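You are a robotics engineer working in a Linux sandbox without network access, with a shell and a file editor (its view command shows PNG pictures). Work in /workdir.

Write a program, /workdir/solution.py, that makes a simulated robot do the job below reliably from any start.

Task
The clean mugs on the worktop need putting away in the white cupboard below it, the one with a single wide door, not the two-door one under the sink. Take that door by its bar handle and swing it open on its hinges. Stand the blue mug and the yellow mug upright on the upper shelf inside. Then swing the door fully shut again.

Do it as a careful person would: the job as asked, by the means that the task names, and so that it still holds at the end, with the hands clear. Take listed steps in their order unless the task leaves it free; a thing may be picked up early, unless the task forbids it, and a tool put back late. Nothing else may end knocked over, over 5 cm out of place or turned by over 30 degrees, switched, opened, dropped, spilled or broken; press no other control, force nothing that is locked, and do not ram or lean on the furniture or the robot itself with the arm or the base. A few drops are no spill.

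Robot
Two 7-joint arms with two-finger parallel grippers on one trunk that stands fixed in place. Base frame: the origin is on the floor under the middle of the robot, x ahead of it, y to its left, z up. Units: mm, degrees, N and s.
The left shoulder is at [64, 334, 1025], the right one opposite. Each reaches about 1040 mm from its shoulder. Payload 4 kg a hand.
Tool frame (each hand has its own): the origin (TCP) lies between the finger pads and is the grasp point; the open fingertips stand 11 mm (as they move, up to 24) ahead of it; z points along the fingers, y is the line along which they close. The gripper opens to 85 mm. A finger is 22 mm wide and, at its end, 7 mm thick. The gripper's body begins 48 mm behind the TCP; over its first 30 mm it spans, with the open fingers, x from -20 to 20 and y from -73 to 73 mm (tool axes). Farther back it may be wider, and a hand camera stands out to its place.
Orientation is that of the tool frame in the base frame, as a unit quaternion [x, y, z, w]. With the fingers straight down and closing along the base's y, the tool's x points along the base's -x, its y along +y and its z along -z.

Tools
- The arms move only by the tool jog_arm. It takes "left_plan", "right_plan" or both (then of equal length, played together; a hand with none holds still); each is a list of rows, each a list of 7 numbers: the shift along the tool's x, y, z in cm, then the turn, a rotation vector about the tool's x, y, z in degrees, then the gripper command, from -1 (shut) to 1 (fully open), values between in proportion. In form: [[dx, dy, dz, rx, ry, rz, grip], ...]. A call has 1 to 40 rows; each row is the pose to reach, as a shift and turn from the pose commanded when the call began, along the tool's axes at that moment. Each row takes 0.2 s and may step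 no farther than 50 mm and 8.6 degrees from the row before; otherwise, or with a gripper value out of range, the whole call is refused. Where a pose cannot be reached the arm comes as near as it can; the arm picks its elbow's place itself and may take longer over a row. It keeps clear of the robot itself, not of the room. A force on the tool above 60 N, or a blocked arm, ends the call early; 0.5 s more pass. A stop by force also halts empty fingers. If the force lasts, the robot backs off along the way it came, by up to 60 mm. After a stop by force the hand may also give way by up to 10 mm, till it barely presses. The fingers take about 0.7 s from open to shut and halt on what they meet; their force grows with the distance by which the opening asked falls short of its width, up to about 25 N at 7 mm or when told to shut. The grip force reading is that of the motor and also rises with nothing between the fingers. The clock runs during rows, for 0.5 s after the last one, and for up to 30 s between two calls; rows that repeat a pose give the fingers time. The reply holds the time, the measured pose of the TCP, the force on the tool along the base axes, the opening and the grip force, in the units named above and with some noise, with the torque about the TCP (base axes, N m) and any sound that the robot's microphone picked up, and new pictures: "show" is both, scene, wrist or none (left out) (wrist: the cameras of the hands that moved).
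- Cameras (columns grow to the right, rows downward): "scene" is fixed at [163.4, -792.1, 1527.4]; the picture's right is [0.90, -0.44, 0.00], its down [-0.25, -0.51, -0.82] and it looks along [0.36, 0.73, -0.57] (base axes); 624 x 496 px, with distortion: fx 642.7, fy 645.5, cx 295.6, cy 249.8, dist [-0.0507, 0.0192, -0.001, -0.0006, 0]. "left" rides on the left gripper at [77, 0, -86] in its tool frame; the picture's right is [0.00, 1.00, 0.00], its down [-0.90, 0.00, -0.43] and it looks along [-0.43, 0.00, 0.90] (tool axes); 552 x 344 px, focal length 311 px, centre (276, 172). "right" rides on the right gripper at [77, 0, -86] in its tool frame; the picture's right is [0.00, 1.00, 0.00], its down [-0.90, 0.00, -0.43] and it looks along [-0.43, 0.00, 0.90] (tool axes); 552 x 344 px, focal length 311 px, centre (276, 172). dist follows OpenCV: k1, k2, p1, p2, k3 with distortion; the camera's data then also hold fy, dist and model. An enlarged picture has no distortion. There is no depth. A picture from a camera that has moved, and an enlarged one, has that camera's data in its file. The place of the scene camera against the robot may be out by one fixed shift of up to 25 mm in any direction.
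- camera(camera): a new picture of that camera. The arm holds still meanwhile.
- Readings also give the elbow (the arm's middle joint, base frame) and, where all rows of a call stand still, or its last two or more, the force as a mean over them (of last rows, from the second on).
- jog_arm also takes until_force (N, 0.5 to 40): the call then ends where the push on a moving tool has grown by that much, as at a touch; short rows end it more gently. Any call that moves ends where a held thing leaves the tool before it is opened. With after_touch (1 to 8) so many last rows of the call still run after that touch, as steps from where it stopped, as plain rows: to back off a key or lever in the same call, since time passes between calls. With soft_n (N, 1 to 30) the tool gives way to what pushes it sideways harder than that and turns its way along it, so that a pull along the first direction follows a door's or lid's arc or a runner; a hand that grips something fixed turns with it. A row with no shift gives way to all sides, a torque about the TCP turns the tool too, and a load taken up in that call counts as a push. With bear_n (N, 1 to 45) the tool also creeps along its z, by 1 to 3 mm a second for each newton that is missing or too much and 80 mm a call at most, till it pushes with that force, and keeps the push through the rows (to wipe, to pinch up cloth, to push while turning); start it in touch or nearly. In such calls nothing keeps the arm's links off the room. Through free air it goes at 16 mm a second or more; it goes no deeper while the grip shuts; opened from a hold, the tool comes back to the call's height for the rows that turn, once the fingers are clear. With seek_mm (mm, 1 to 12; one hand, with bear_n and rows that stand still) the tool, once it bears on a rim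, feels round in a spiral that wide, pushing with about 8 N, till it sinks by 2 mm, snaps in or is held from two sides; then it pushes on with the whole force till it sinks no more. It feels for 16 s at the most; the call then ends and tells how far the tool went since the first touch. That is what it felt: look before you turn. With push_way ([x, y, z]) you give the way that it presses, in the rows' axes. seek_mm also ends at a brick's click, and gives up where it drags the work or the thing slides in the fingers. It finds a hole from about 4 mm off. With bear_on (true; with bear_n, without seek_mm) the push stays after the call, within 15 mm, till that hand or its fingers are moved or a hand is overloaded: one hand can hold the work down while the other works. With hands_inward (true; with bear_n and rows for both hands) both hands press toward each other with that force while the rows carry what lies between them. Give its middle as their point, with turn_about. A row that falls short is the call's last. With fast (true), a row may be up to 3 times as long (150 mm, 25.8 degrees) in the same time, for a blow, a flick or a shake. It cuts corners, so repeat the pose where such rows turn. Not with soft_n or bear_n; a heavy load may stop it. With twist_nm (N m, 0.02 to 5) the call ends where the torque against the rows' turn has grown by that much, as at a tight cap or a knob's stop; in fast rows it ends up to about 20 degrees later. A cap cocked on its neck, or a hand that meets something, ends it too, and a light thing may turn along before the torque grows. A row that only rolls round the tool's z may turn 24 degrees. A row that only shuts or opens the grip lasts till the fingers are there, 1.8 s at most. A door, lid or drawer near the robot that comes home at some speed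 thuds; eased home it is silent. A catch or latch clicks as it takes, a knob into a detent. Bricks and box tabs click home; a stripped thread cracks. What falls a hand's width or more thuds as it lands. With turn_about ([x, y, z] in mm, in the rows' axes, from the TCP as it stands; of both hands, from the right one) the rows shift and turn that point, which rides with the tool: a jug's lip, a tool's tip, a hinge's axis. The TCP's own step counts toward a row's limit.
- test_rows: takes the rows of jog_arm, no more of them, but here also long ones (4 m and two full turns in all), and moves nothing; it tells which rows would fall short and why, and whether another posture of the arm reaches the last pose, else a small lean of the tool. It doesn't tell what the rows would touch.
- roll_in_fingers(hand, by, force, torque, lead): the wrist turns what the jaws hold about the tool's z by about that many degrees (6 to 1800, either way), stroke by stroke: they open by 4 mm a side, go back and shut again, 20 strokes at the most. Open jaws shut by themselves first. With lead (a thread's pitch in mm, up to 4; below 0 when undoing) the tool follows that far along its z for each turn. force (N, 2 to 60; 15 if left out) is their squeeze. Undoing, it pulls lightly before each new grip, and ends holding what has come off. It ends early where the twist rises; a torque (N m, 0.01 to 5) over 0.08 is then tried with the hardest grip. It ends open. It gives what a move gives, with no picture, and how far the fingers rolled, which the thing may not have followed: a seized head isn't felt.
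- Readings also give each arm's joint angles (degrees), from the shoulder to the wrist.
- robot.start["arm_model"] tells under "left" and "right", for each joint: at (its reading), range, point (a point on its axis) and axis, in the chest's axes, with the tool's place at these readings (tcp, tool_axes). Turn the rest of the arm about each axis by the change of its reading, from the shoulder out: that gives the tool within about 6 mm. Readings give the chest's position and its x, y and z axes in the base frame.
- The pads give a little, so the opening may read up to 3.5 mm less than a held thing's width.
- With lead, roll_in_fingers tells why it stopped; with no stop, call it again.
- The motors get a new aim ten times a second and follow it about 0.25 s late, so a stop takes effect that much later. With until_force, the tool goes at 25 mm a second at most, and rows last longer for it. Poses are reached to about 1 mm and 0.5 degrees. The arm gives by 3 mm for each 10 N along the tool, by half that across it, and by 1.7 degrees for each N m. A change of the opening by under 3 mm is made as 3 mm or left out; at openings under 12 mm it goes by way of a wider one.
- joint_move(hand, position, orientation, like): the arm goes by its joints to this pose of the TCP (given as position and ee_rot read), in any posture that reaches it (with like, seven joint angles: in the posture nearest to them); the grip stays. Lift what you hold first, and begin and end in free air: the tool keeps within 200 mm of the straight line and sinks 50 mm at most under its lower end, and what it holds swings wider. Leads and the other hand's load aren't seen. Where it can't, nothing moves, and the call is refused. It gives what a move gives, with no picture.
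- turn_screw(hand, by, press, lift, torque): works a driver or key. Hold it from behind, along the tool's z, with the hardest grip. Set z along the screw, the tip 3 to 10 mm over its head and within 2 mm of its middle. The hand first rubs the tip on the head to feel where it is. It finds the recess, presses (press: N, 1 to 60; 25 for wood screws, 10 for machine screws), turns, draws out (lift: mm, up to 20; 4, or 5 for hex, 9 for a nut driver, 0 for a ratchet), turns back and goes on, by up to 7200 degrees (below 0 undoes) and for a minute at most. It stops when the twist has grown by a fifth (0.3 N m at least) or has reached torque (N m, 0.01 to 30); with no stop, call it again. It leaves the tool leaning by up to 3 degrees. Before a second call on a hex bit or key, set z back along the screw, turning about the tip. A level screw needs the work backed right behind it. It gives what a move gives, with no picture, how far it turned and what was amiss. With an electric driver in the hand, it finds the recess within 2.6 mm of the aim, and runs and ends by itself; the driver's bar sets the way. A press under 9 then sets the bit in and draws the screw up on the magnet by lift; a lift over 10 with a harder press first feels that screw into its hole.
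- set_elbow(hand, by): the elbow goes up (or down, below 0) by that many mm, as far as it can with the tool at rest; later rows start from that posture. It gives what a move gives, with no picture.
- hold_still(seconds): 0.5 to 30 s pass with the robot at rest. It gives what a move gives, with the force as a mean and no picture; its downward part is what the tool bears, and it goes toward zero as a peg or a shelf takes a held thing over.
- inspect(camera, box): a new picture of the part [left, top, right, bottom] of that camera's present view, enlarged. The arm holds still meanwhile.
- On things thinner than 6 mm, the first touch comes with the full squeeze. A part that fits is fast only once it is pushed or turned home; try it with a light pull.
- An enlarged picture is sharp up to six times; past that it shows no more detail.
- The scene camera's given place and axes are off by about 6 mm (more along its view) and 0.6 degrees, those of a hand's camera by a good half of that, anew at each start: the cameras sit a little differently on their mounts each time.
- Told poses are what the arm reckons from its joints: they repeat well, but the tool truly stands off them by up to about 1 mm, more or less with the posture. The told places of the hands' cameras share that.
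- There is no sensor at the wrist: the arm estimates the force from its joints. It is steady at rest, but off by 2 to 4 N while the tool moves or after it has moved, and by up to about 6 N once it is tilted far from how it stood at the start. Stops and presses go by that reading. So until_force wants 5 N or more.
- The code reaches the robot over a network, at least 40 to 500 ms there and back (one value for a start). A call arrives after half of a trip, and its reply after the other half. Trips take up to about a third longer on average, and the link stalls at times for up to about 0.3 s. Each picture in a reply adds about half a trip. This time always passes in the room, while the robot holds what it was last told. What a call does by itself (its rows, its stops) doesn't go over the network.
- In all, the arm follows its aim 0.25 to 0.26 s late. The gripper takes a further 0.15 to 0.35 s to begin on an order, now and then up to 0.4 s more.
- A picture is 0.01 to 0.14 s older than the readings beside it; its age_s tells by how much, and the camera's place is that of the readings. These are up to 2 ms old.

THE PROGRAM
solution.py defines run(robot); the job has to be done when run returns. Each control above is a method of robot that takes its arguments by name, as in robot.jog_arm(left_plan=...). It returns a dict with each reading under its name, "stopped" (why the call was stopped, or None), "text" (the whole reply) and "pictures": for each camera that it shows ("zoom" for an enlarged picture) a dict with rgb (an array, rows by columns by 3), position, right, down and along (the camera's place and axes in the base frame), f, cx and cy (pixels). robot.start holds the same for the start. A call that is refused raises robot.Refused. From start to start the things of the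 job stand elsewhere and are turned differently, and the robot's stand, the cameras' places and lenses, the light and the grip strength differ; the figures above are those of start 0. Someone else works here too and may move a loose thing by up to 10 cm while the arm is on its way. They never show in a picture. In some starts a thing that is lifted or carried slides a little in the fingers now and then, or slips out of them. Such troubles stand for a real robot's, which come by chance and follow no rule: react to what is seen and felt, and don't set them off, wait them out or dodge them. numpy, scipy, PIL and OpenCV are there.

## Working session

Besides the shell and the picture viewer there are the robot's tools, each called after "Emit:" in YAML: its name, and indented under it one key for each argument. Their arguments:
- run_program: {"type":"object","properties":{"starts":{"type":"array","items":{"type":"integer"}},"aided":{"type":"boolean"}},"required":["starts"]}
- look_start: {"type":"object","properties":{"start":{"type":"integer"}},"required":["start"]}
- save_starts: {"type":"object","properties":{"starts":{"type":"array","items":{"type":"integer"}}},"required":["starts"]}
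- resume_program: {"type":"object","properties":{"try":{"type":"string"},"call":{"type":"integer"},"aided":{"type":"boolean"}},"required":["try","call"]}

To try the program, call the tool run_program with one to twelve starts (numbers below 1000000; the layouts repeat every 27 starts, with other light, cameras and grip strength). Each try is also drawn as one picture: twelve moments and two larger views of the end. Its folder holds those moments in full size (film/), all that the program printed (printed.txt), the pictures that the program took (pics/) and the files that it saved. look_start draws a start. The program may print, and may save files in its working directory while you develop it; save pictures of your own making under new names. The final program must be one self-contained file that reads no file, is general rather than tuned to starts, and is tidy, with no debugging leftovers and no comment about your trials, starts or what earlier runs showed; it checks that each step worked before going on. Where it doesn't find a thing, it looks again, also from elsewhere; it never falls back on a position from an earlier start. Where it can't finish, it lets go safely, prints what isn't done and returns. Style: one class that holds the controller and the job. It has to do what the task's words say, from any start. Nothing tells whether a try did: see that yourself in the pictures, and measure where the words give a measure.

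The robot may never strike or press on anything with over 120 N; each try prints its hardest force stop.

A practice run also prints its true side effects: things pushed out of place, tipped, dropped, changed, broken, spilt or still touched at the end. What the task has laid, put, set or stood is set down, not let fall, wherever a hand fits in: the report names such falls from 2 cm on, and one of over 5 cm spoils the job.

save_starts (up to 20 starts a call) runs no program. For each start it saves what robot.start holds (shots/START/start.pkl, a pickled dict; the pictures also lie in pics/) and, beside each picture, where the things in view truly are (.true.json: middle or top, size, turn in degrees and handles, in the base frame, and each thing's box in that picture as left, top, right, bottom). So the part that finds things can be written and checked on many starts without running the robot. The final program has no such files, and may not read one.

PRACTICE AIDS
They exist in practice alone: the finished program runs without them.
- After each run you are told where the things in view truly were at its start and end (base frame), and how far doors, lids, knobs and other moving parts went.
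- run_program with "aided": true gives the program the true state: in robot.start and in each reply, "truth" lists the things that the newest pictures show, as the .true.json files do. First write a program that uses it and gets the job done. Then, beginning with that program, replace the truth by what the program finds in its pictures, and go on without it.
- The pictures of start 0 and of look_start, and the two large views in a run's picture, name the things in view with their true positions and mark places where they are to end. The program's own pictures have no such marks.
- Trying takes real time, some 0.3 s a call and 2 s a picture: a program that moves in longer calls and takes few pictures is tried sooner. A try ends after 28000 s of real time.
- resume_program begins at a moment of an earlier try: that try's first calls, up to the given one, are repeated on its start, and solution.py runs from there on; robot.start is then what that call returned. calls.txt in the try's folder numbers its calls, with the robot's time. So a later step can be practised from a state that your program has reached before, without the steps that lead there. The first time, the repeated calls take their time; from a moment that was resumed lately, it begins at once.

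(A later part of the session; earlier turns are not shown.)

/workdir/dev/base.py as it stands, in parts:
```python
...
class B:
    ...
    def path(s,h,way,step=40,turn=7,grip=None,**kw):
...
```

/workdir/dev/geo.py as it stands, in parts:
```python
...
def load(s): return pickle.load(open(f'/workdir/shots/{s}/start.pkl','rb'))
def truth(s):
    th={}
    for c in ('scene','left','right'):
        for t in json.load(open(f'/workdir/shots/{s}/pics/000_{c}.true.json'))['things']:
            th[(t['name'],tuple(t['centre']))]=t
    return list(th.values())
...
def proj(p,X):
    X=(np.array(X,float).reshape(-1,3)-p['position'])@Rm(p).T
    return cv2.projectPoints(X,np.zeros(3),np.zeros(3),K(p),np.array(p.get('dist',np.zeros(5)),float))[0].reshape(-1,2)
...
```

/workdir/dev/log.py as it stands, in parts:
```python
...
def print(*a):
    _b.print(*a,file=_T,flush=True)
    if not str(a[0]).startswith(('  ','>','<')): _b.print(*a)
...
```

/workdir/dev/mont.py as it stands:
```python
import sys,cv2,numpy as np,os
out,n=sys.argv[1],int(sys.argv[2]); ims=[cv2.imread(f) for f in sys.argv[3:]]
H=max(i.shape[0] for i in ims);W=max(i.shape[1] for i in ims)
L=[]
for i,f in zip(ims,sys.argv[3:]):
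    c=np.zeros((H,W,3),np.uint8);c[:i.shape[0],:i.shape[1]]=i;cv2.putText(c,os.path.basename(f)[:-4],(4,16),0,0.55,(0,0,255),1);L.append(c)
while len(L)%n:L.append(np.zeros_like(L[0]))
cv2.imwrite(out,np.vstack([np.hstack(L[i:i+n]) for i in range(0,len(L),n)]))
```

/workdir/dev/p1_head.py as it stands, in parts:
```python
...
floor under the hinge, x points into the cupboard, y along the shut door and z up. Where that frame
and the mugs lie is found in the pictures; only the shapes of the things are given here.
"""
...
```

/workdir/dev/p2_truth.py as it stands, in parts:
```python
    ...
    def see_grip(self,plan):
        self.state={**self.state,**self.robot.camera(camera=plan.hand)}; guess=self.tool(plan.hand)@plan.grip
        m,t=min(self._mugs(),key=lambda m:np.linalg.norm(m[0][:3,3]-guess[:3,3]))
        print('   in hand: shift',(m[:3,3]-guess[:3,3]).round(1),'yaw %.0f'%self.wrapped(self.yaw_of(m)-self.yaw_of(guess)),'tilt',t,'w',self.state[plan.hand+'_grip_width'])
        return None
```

```bash
cd /workdir; for s in 0 2 3 4 5 8 13 15; do echo "== $s"; grep -E "in hand|pick_up (F|T)|carry F|held thing|thud|click|None" runs/008_start$s/trace.txt | sed -E 's/ q \[[^]]*\]//; s/in hand: shift//; s/  +/ /g' | cut -c1-110 | awk '{printf "%s;", $0} END{print ""}' | cut -c1-1100; done; tail -22 runs/008_start8/trace.txt | cut -c1-150
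```

```text
== 0
< pick_up True; [-0.3 -0.4 0.2] yaw 0 tilt 0 w 77.9; [-0. 0.2 0.2] yaw 1 tilt 0 w 77.9; [ 0.7 0.9 -0.7] yaw 4 tilt 1 w 76.9; [-0.2 -0.1 -1.1] yaw 5 tilt 1 w 76.9; [ 0.1 -0.1 -0.4] yaw 5 tilt 1 w 76.9; [-0.4 0.4 -1.4] yaw 5 tilt 1 w 76.9;< pick_up True; [ 1.2 -0.3 0.5] yaw -0 tilt 0 w 79.2; [ 0.6 0. -0.1] yaw -0 tilt 0 w 79.2; [1.3 0.5 0.1] yaw -0 tilt 0 w 79.2; [ 1.2 0.4 -1.8] yaw 0 tilt 0 w 79.2; [1.3 1.6 0.5] yaw 0 tilt 0 w 79.2; [0.8 1.4 0.8] yaw -0 tilt 0 w 79.2; 96 jog l t 267.9 p [712.0, 201.7, 786.2] F [-3.5, 0.8, -8.3] w 12.1 heard: click;
== 2
< pick_up True; [0.2 0.8 2. ] yaw 0 tilt 0 w 78.1; [-0.2 1.2 2.1] yaw 0 tilt 0 w 78.1; [-0. 0.6 1.4] yaw 1 tilt 0 w 78.1; [-0.4 -0.1 2.3] yaw 0 tilt 0 w 78.1; [0.6 0.6 1.9] yaw 0 tilt 0 w 78.1; [-0.2 0.7 1.9] yaw -0 tilt 0 w 78.1;< pick_up True; [ 3.3 -0.1 0.3] yaw 1 tilt 0 w 77.3; [ 2. -0.2 1.7] yaw 1 tilt 0 w 77.3; [ 1.6 -0. 1.7] yaw 1 tilt 0 w 77.3; [2.2 0.7 1.3] yaw 1 tilt 0 w 77.3; [2.8 0.9 1.1] yaw 1 tilt 0 w 77.3; [1.9 0.5 0.9] yaw 1 tilt 0 w 77.3; 94 jog l t 248.1 p [690.3, 253.8, 796.0] F [-12.3, 1.6, 11.8] w 12.3 heard: click;
== 3
< pick_up True; [ 0.1 -0.6 0.4] yaw -0 tilt 1 w 77.9; [-0.4 -1. 0.2] yaw 0 tilt 0 w 77.9; [-1. -0.7 1. ] yaw 0 tilt 0 w 77.9; [0.2 0.3 0.1] yaw 0 tilt 0 w 77.9; [0.4 0. 0.9] yaw 1 tilt 0 w 77.9; [-0.1 -0.7 0.3] yaw -0 tilt 0 w 77.9;< pick_up True; [ 0.2 -0.9 0.2] yaw -1 tilt 0 w 79.6; [-0.1 -0.2 0.5] yaw -1 tilt 0 w 79.6; [ 0.7 -0.1 -0.1] yaw -0 tilt 0 w 79.6; [-0.7 0.5 -1.7] yaw -4 tilt 1 w 79.2; [-0.3 1.3 -2.5] yaw -4 tilt 2 w 79.2; [-1. 0.4 -1.3] yaw -4 tilt 0 w 79.2; 97 jog r t 234.3 p [445.6, 378.1, 799.1] F [1.3, -0.6, 2.1] w 11.5 heard: click | stopped in row 9 (right han;
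== 4
< pick_up True; [0.8 0.8 0.1] yaw 0 tilt 0 w 78.5; [ 0.1 0.2 -0.6] yaw -0 tilt 0 w 78.5; [ 0.5 -0.3 0.1] yaw 1 tilt 0 w 78.5; [-0.1 0.5 -1.8] yaw -4 tilt 1 w 78.0; [ 1.1 -0.2 -2.8] yaw -8 tilt 2 w 76.8; [ 0.3 0.6 -2.8] yaw -8 tilt 1 w 76.8;< pick_up True; [-0.3 0.5 1. ] yaw 1 tilt 0 w 79.2; [-1.1 0.4 -4.5] yaw -3 tilt 2 w 79.2; [-1.1 0.2 -4.6] yaw -3 tilt 2 w 79.2; [-0.6 1.1 -4. ] yaw -3 tilt 2 w 79.2; [-0.9 0.9 -3.8] yaw -3 tilt 3 w 79.2; [-2.9 0.8 -3.6] yaw -4 tilt 0 w 78.8; 96 jog r t 223.3 p [441.5, 303.4, 797.6] F [5.1, 1.0, 1.3] w 11.5 heard: click | stopped in row 9 (right hand;
== 5
< pick_up True; [1.4 0.4 0.4] yaw -0 tilt 0 w 78.4; [ 1.4 0.1 -0.8] yaw 0 tilt 0 w 78.4; [ 0.6 0.2 -0. ] yaw -0 tilt 0 w 78.4; [ 0.5 -0.6 0.7] yaw -0 tilt 0 w 78.4; [0.9 0.6 0.6] yaw -0 tilt 0 w 78.4; [ 0.8 -0.8 0.5] yaw -0 tilt 0 w 78.4;< pick_up True; [-0.9 -1.2 0.4] yaw -0 tilt 0 w 78.0; [-0.4 0.4 0.8] yaw -0 tilt 0 w 78.0; [-0.1 -0.3 0.1] yaw -1 tilt 0 w 78.0; [-0.4 0. -0. ] yaw -0 tilt 0 w 78.0; [ 0.3 -0.9 0.9] yaw -0 tilt 0 w 78.0; [-0.3 -0.9 0.3] yaw -0 tilt 0 w 78.0; 95 jog l t 266.3 p [715.1, 151.6, 789.6] F [-4.3, 4.8, 1.6] w 12.0 heard: click;
== 8
< pick_up True; [-0. 0.8 1.3] yaw -0 tilt 0 w 77.5; [0.2 0.3 0.2] yaw -0 tilt 0 w 77.5; [1.1 2.5 0.8] yaw -0 tilt 0 w 77.5; [-1. 1.3 1.1] yaw -0 tilt 0 w 77.5; [ 0.3 -0.2 0.4] yaw 2 tilt 1 w 77.2; [-0.7 0.8 0.2] yaw 2 tilt 0 w 77.2;< pick_up True; [-0.1 0.7 1.3] yaw -0 tilt 0 w 77.9; [ 13.8 -5.3 -30.4] yaw -6 tilt 7 w 77.9; [ 13.7 -4.7 -31.2] yaw -6 tilt 7 w 77.9; [ 9.3 -1.6 -37.5] yaw -3 tilt 1 w 77.9; [ 9.9 -1.3 -37.1] yaw -4 tilt 1 w 77.9; [ 7.4 -1.8 -37.6] yaw -4 tilt 0 w 77.9; [ 8. -1.7 -37.8] yaw -4 tilt 0 w 77.9; [ 8.1 -1.7 -37.9] yaw -4 tilt 0 w 77.9; [ 8.5 -2. -37.8] yaw -4 tilt 0 w 77.9; [ 8.5 -0.9 -37.6] yaw -3 tilt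 0 w 77.9;
== 13
< pick_up False;< pick_up True; [-0.1 -0.5 1.1] yaw -1 tilt 0 w 78.0; [ 0.1 -0.6 0.6] yaw -1 tilt 0 w 78.0; [-0.6 -1. 0.5] yaw -3 tilt 1 w 77.5; [ 0.8 -1. 0. ] yaw -3 tilt 1 w 77.5; [ 0.6 -1. 0.4] yaw -2 tilt 1 w 77.5; [-0.1 -1.2 -0.2] yaw -3 tilt 1 w 77.5;< pick_up True; [ 0.2 -0.3 3.1] yaw -0 tilt 0 w 78.8; [-0.9 -0.3 -0.2] yaw -0 tilt 0 w 78.8; [ 0. -0.8 0.5] yaw -1 tilt 0 w 78.8; [ 0.3 0.7 -0.1] yaw -1 tilt 0 w 78.8; [-0.3 -1.1 0.5] yaw 0 tilt 0 w 78.8; [-0.4 0. -0.1] yaw -0 tilt 0 w 78.8; 105 jog r t 270.4 p [444.9, 448.7, 798.0] F [-3.2, 0.6, -0.6] w 11.6 heard: click | stopped in row 9 (right h;
== 15
< pick_up True; [0. 0.3 1.4] yaw 0 tilt 0 w 79.1; [-0.5 0.5 0. ] yaw 0 tilt 0 w 79.1; [ 0.1 0.8 -0. ] yaw 1 tilt 0 w 79.1; [ 0.4 1.1 -0.1] yaw 0 tilt 0 w 79.1; [-0.1 1. -2.5] yaw 2 tilt 1 w 79.1; [-0.7 1.4 -2. ] yaw 2 tilt 0 w 79.1;< pick_up True; [ 3.5 -2.4 -0. ] yaw 4 tilt 2 w 10.0; [5.1 3. 0.6] yaw 4 tilt 1 w 10.0; [4.8 2.2 1.1] yaw 4 tilt 1 w 10.0;< pick_up True; [-0.1 -0.4 -1.3] yaw 0 tilt 0 w 77.5; [ 0. -0.3 -0.8] yaw 0 tilt 0 w 77.5; [ 0.9 -0.1 -2. ] yaw 3 tilt 1 w 76.7; [ 1.2 -0.6 -1.6] yaw 3 tilt 1 w 76.7; [ 1.6 -0. -1.8] yaw 3 tilt 1 w 76.7; [ 0.2 0.3 -1.6] yaw 3 tilt 1 w 76.7; 118 jog r t 264.5 p [437.2, 227.3, 796.2] F [-2.5, 0.6, 3.6] w 11.6 heard: click;
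> carry
   67 jog r t 188.6 p [880.6, -367.6, 1011.6] F [-2.2, -0.7, -0.2] w 77.9 q [-16, 54, -1, 47, -47, 53, 71] 
   in hand: shift [-0.1  0.7  1.3] yaw -0 tilt 0 w 77.9
   69 jog r t 192.9 p [625.5, -186.7, 1012.3] F [-2.7, 0.4, -0.9] w 77.9 q [78, 35, 73, 113, -47, 12, 9] 
   in hand: shift [ 13.8  -5.3 -30.4] yaw -6 tilt 7 w 77.9
   71 jog r t 194.6 p [626.5, -186.3, 984.1] F [-2.9, -0.5, -1.8] w 77.9 q [73, 35, 64, 115, -49, 5, 10] 
   in hand: shift [ 13.7  -4.7 -31.2] yaw -6 tilt 7 w 77.9
   73 jog r t 198.8 p [626.8, -184.9, 637.4] F [-2.9, 0.3, -1.9] w 77.9 q [39, 73, 13, 111, -34, -45, -18] 
   in hand: shift [  9.3  -1.6 -37.5] yaw -3 tilt 1 w 77.9
   75 jog r t 202.2 p [891.8, -215.2, 632.0] F [-2.4, 1.0, -0.2] w 77.9 q [29, 87, 34, 58, -42, -2, -7] 
   in hand: shift [  9.9  -1.3 -37.1] yaw -4 tilt 1 w 77.9
> set_down
   77 jog r t 204.3 p [892.5, -215.0, 630.5] F [-3.6, 2.2, -0.2] w 77.9 q [29, 87, 34, 58, -42, -2, -7] stopped in row 4 (right hand): the force on th
   in hand: shift [  7.4  -1.8 -37.6] yaw -4 tilt 0 w 77.9
   79 jog r t 206.1 p [891.5, -214.9, 630.7] F [-3.8, 0.6, 0.5] w 77.9 q [29, 87, 34, 57, -42, -1, -7] stopped in row 3 (right hand): the force on the
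   in hand: shift [  8.   -1.7 -37.8] yaw -4 tilt 0 w 77.9
   81 jog r t 207.9 p [891.6, -214.9, 630.8] F [-3.5, 1.1, 0.6] w 77.9 q [29, 87, 34, 57, -42, -1, -7] stopped in row 3 (right hand): the force on the
   in hand: shift [  8.1  -1.7 -37.9] yaw -4 tilt 0 w 77.9
   83 jog r t 209.7 p [892.0, -214.6, 630.7] F [-2.3, 0.3, 0.7] w 77.9 q [29, 87, 35, 57, -42, -1, -7] stopped in row 3 (right hand): the force on the
   in hand: shift [  8.5  -2.  -37.8] yaw -4 tilt 0 w 77.9
   85 jog r t 211.7 p [892.4, -214.5, 630.5] F [-3.7, -0.6, -1.4] w 77.9 q [29, 87, 34, 58, -42, -2, -7] stopped in row 3 (right hand): the force on t
   in hand: shift [  8.5  -0.9 -37.6] yaw -3 tilt 0 w 77.9
```

```bash
cd /workdir; for s in 0 2 3 4 5 8 13 15; do stat -c '%y %n' runs/008_start$s/trace.txt runs/008_start$s/film.png| cut -c12-19,36-; done | paste - -; grep -B12 -A3 "pick_up False" runs/008_start13/trace.txt | cut -c1-140; ls runs/008_start8/pics/*.png | tail -12 | xargs -n1 basename | tr '\n' ' '; python dev/mont.py dev/m.png 3 $(ls runs/008_start8/pics/*.png | tail -11 | head -6)
```

```text
15:24:45 runs/008_start0/trace.txt	00:00:00 runs/008_start0/film.png
15:23:24 runs/008_start2/trace.txt	00:00:00 runs/008_start2/film.png
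15:23:18 runs/008_start3/trace.txt	00:00:00 runs/008_start3/film.png
15:23:19 runs/008_start4/trace.txt	00:00:00 runs/008_start4/film.png
15:24:48 runs/008_start5/trace.txt	00:00:00 runs/008_start5/film.png
15:22:30 runs/008_start8/trace.txt	00:00:00 runs/008_start8/film.png
15:25:10 runs/008_start13/trace.txt	00:00:00 runs/008_start13/film.png
15:24:40 runs/008_start15/trace.txt	00:00:00 runs/008_start15/film.png
> find_mugs left ['blue', 'yellow']
   28 joi l t 102.3 p [666.1, 123.3, 1229.7] F [0.0, 0.3, -0.9] w 85.2 q [41, 41, 2, 33, 48, 96, -74] 
   29 jog l t 103.3 p [669.1, 121.7, 1190.6] F [1.2, -0.2, -0.6] w 85.2 q [41, 39, 2, 43, 48, 90, -81] 
   31 joi l t 108.4 p [293.9, 391.0, 1246.9] F [0.1, -0.9, -1.3] w 85.2 q [-14, -12, 1, 80, 0, 105, 0] 
> next_plan ['blue', 'yellow']
< next_plan hand=left colour=blue bearing=(0, 40) posture=[ 35.3  50.2  -0.5  33.4  46.4  76.  -68.9] at_mug=[ 29.2  65.4   0.   27.9  46.7 
> pick_up
   32 joi l t 118.9 p [782.4, 78.8, 1129.9] F [0.2, -1.0, -0.6] w 85.2 q [36, 50, 2, 33, 44, 76, -68] 
   33 jog l t 120.3 p [799.2, 65.6, 1053.4] F [-1.6, -0.9, -2.5] w 85.2 q [36, 54, 3, 39, 45, 68, -75] 
> see_mug left blue
< see_mug [ 40.4  76.8 909.7] yaw -176.0 lean 0.0
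   35 jog l t 122.2 p [783.1, 77.3, 1129.9] F [0.4, -1.6, -1.4] w 85.2 q [36, 50, 3, 34, 43, 75, -68] 
< pick_up False
> find_mugs left ['blue', 'yellow']
   36 joi l t 124.1 p [665.5, 123.9, 1230.2] F [1.9, -0.9, -2.1] w 85.2 q [41, 40, 2, 34, 49, 96, -75] 
   37 jog l t 125.2 p [669.4, 120.6, 1189.6] F [0.2, -0.4, -1.5] w 85.2 q [41, 40, 2, 43, 49, 91, -82] 
084_right.png 086_right.png 089_right.png 092_right.png 094_right.png 096_right.png 098_right.png 101_right.png 103_right.png 105_right.png 107_right.png 109_right.png 
```

View /workdir/dev/m.png

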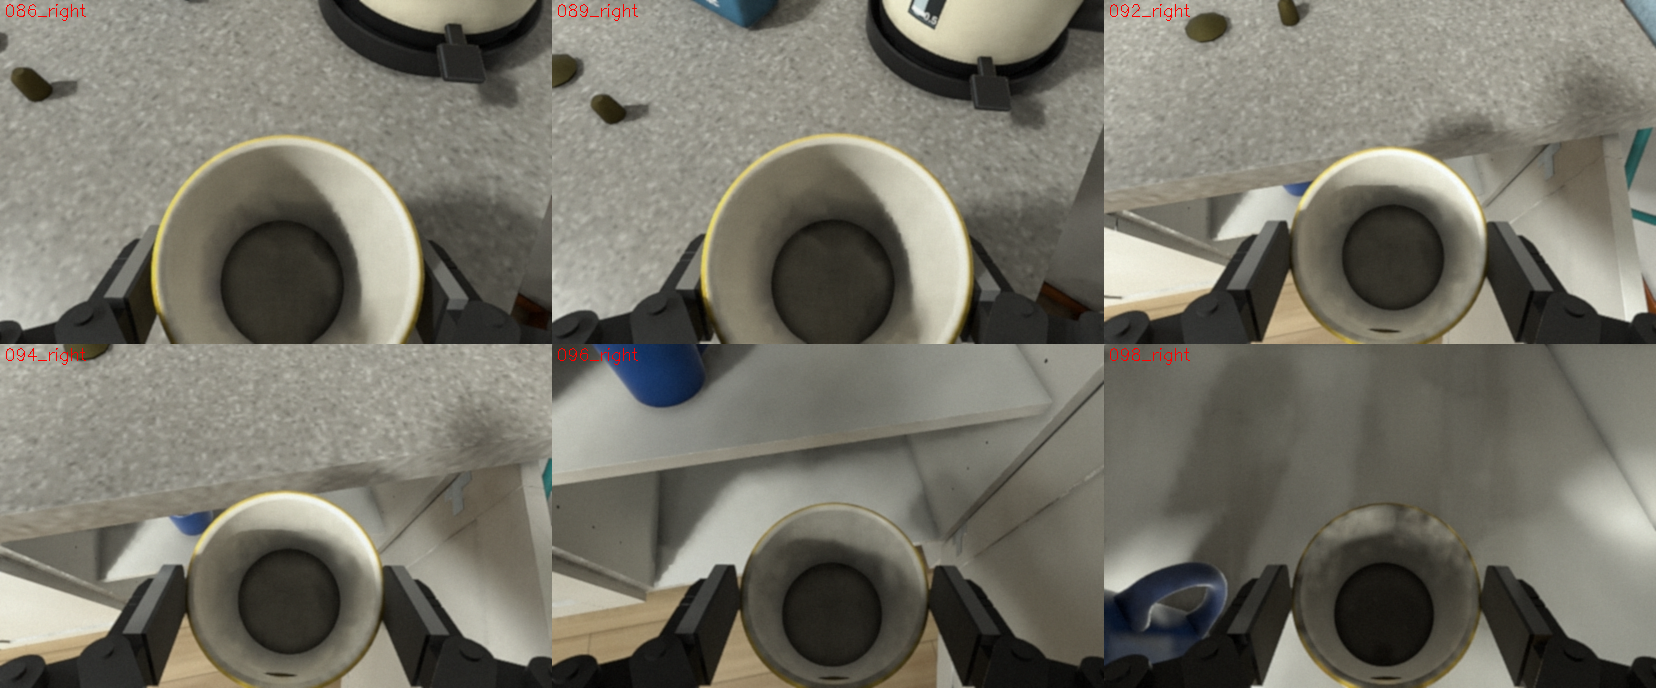

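```bash
cd /workdir; cat > dev/data.py <<'E'
import pickle,glob,os,re,sys,numpy as np,cv2
sys.path.insert(0,'/workdir/dev')
from geo import load,truth
from scipy.spatial.transform import Rotation as Ro
np.set_printoptions(precision=1,suppress=True,linewidth=200)
def P(p=(0,0,0),yaw=0):
    m=np.eye(4); m[:3,:3]=Ro.from_euler('z',yaw,degrees=True).as_matrix(); m[:3,3]=p; return m
def frame(tr):
    t=[t for t in tr if t['name']=='laundry counter cupboard door'][0]; d=np.array(t['handles'][0])-t['pivot']
    return P((*t['pivot'][:2],0),round((np.degrees(np.arctan2(d[1],d[0]))-93.88)/15)*15)
def mugs(tr,C): return [(np.linalg.inv(C)@P(t['centre'],t['yaw'])@P((-19,0,-47.3)),t['tilt']) for t in tr if t['name']=='mug']
def shots(run):
    "yields (call no, hand, picture, state, truth)"
    L=pickle.load(open(f'/workdir/runs/{run}/log.pkl','rb')); st=L[0][2]
    for n,(name,kw,r) in enumerate(L):
        if 'left_position' in r: st=r
        if name=='camera': yield n,kw['camera'],r['pictures'][kw['camera']],st,r.get('truth')
def start(run): return pickle.load(open(f'/workdir/runs/{run}/log.pkl','rb'))[0][2]
RUNS=['007_start1']+[f'008_start{s}' for s in (0,2,3,4,5,8,13,15)]
def sheet(ims,n,out='/workdir/dev/m.png'):
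    H=max(i.shape[0] for i in ims);W=max(i.shape[1] for i in ims)
    L=[np.pad(i,((0,H-i.shape[0]),(0,W-i.shape[1]),(0,0))) for i in ims]
    while len(L)%n:L.append(np.zeros_like(L[0]))
    cv2.imwrite(out,np.vstack([np.hstack(L[i:i+n]) for i in range(0,len(L),n)])[:,:,::-1])
E
cat > dev/rect.py <<'E'
from data import *
from geo import proj
ys=np.arange(1500,-100,-2.);zs=np.arange(920,0,-2.)
Y,Z=np.meshgrid(ys,zs); out=[]
for s,c in ((2,'left'),(5,'right'),(15,'right'),(17,'right')):
    st=load(s); C=frame(truth(s)); p=st['pictures'][c]
    uv=proj(p,(np.stack([0*Y,Y,Z,0*Y+1],-1)@C.T)[...,:3]).reshape(*Y.shape,2).astype(np.float32)
    im=cv2.remap(p['rgb'],uv[...,0],uv[...,1],cv2.INTER_CUBIC)
    for y in range(0,1500,100): cv2.putText(im,str(y),(int((1500-y)/2)-10,455),0,.35,(255,0,0)); cv2.line(im,(int((1500-y)/2),430),(int((1500-y)/2),445),(255,0,0))
    for z in range(100,1000,100): cv2.putText(im,'-%d'%z,(0,int((920-z)/2)+4),0,.35,(255,0,0))
    out.append(im)
sheet(out,2)
print({(s,c,tuple(load(s)['pictures'][c].keys())[7:],round(load(s)['pictures'][c]['f']),load(s)['pictures'][c]['rgb'].shape) for s in range(18) for c in('left',)})
E
cd dev; python rect.py | cut -c1-900
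```

```text
{(3, 'left', ('age_s', 'rgb'), 311, (344, 552, 3)), (10, 'left', ('age_s', 'rgb'), 311, (344, 552, 3)), (0, 'left', ('age_s', 'rgb'), 311, (344, 552, 3)), (17, 'left', ('age_s', 'rgb'), 311, (344, 552, 3)), (13, 'left', ('age_s', 'rgb'), 311, (344, 552, 3)), (6, 'left', ('age_s', 'rgb'), 311, (344, 552, 3)), (1, 'left', ('age_s', 'rgb'), 311, (344, 552, 3)), (15, 'left', ('age_s', 'rgb'), 311, (344, 552, 3)), (2, 'left', ('age_s', 'rgb'), 311, (344, 552, 3)), (12, 'left', ('age_s', 'rgb'), 311, (344, 552, 3)), (5, 'left', ('age_s', 'rgb'), 311, (344, 552, 3)), (8, 'left', ('age_s', 'rgb'), 311, (344, 552, 3)), (9, 'left', ('age_s', 'rgb'), 311, (344, 552, 3)), (16, 'left', ('age_s', 'rgb'), 311, (344, 552, 3)), (11, 'left', ('age_s', 'rgb'), 311, (344, 552, 3)), (4, 'left', ('age_s', 'rgb'), 311, (344, 552, 3)), (7, 'left', ('age_s', 'rgb'), 311, (344, 552, 3)), (14, 'left', ('age_s', 'r
```

View /workdir/dev/m.png

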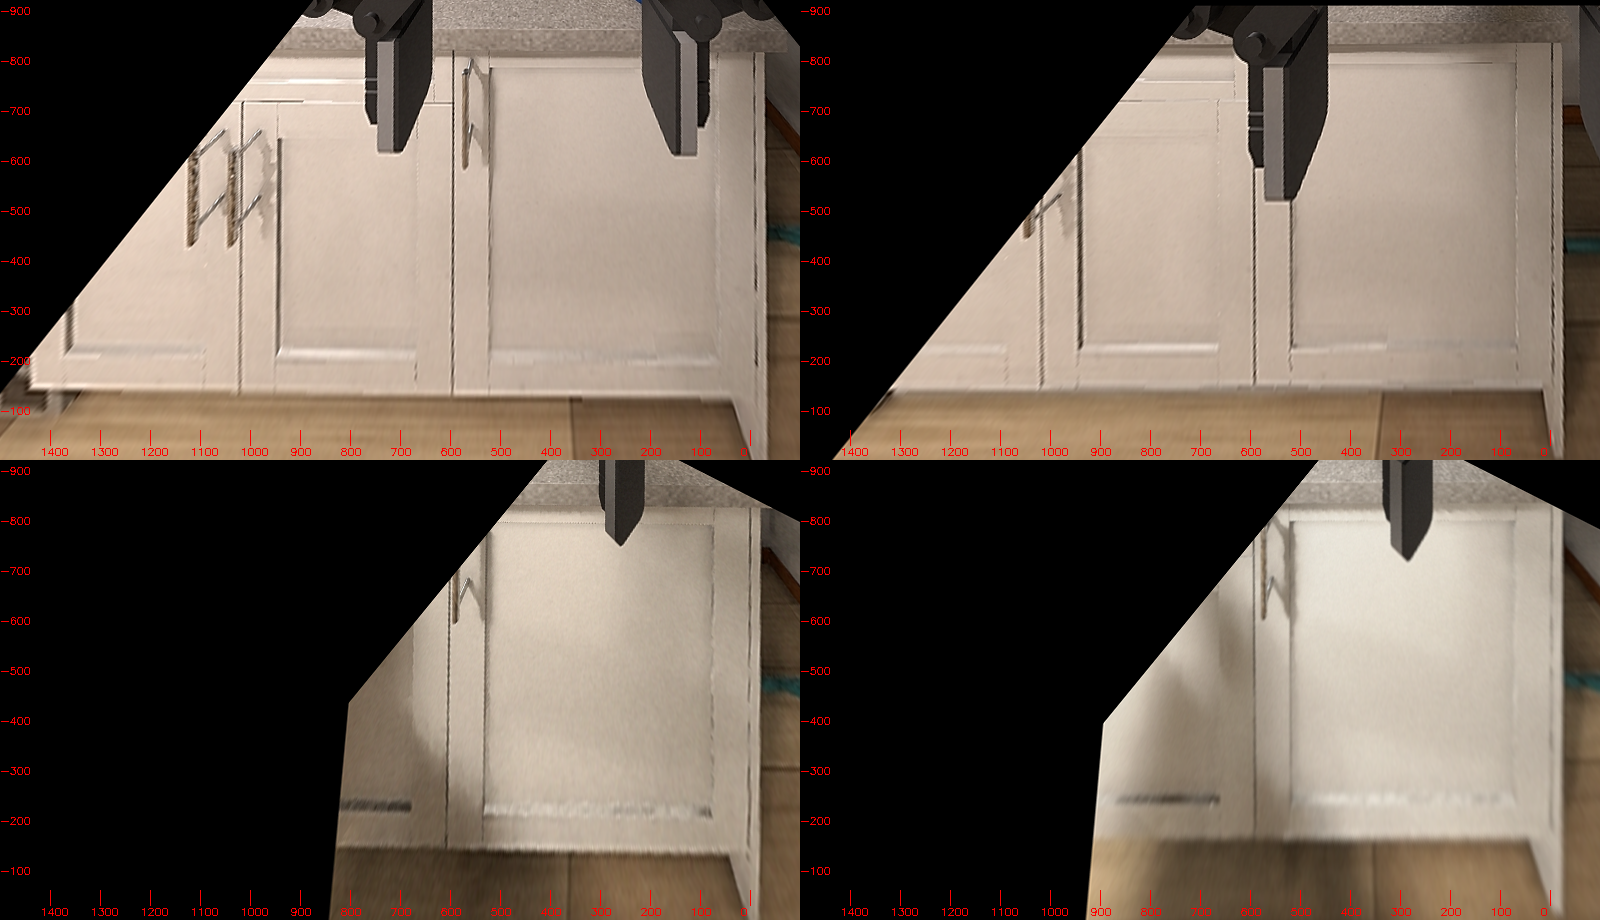

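```bash
cd /workdir/dev; cat > fing.py <<'E'
from data import *
from geo import proj
def toolpose(st,h):
    m=np.eye(4); m[:3,:3]=Ro.from_quat(st[h+'_ee_rot']).as_matrix(); m[:3,3]=st[h+'_position']; return m
ims=[]
acc=np.mean([load(s)['pictures'][c]['rgb'] for s in range(18) for c in('left','right')],0)
st=load(0); p=st['pictures']['left']; T=toolpose(st,'left')
print({tuple(np.round(np.linalg.inv(toolpose(load(s),c))@np.r_[load(s)['pictures'][c]['position'],1])) for s in range(18) for c in('left','right')})
print(np.round(np.array([p['right'],p['down'],p['along']])@T[:3,:3],3).tolist())
def draw(im,w,tip):
    im=cv2.resize(im[190:].astype(np.uint8),None,fx=3,fy=3,interpolation=cv2.INTER_CUBIC)
    im=(255*(im/255.)**.6).astype(np.uint8)
    for s in(-1,1):
        pts=[(11,s*(w/2+7.5),tip-37),(11,s*(w/2+7.5),tip),(11,s*w/2,tip),(-11,s*w/2,tip),(-11,s*w/2,tip-37),(11,s*w/2,tip-37),(11,s*w/2,tip)]
        uv=proj(p,(np.c_[pts,np.ones(len(pts))]@T.T)[:,:3]); uv=((uv-(0,190))+.5)*3-.5
        cv2.polylines(im,[np.round(uv).astype(np.int32)],False,(255,0,0),1)
    return im
ims=[draw(acc,85,11)]
sh=list(shots('007_start1'))
ims.append(draw(sh[0][2]['rgb'],85,11)); ims.append(draw(sh[2][2]['rgb'],45,21))
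sheet(ims,1)
E
python fing.py
```

```text
{(np.float64(76.0), np.float64(0.0), np.float64(-86.0), np.float64(1.0)), (np.float64(77.0), np.float64(-0.0), np.float64(-86.0), np.float64(1.0)), (np.float64(77.0), np.float64(1.0), np.float64(-86.0), np.float64(1.0)), (np.float64(77.0), np.float64(-1.0), np.float64(-86.0), np.float64(1.0)), (np.float64(77.0), np.float64(-0.0), np.float64(-87.0), np.float64(1.0)), (np.float64(76.0), np.float64(-1.0), np.float64(-86.0), np.float64(1.0)), (np.float64(76.0), np.float64(1.0), np.float64(-86.0), np.float64(1.0))}
[[0.001, 1.0, 0.0], [-0.902, 0.001, -0.431], [-0.431, -0.0, 0.902]]
```

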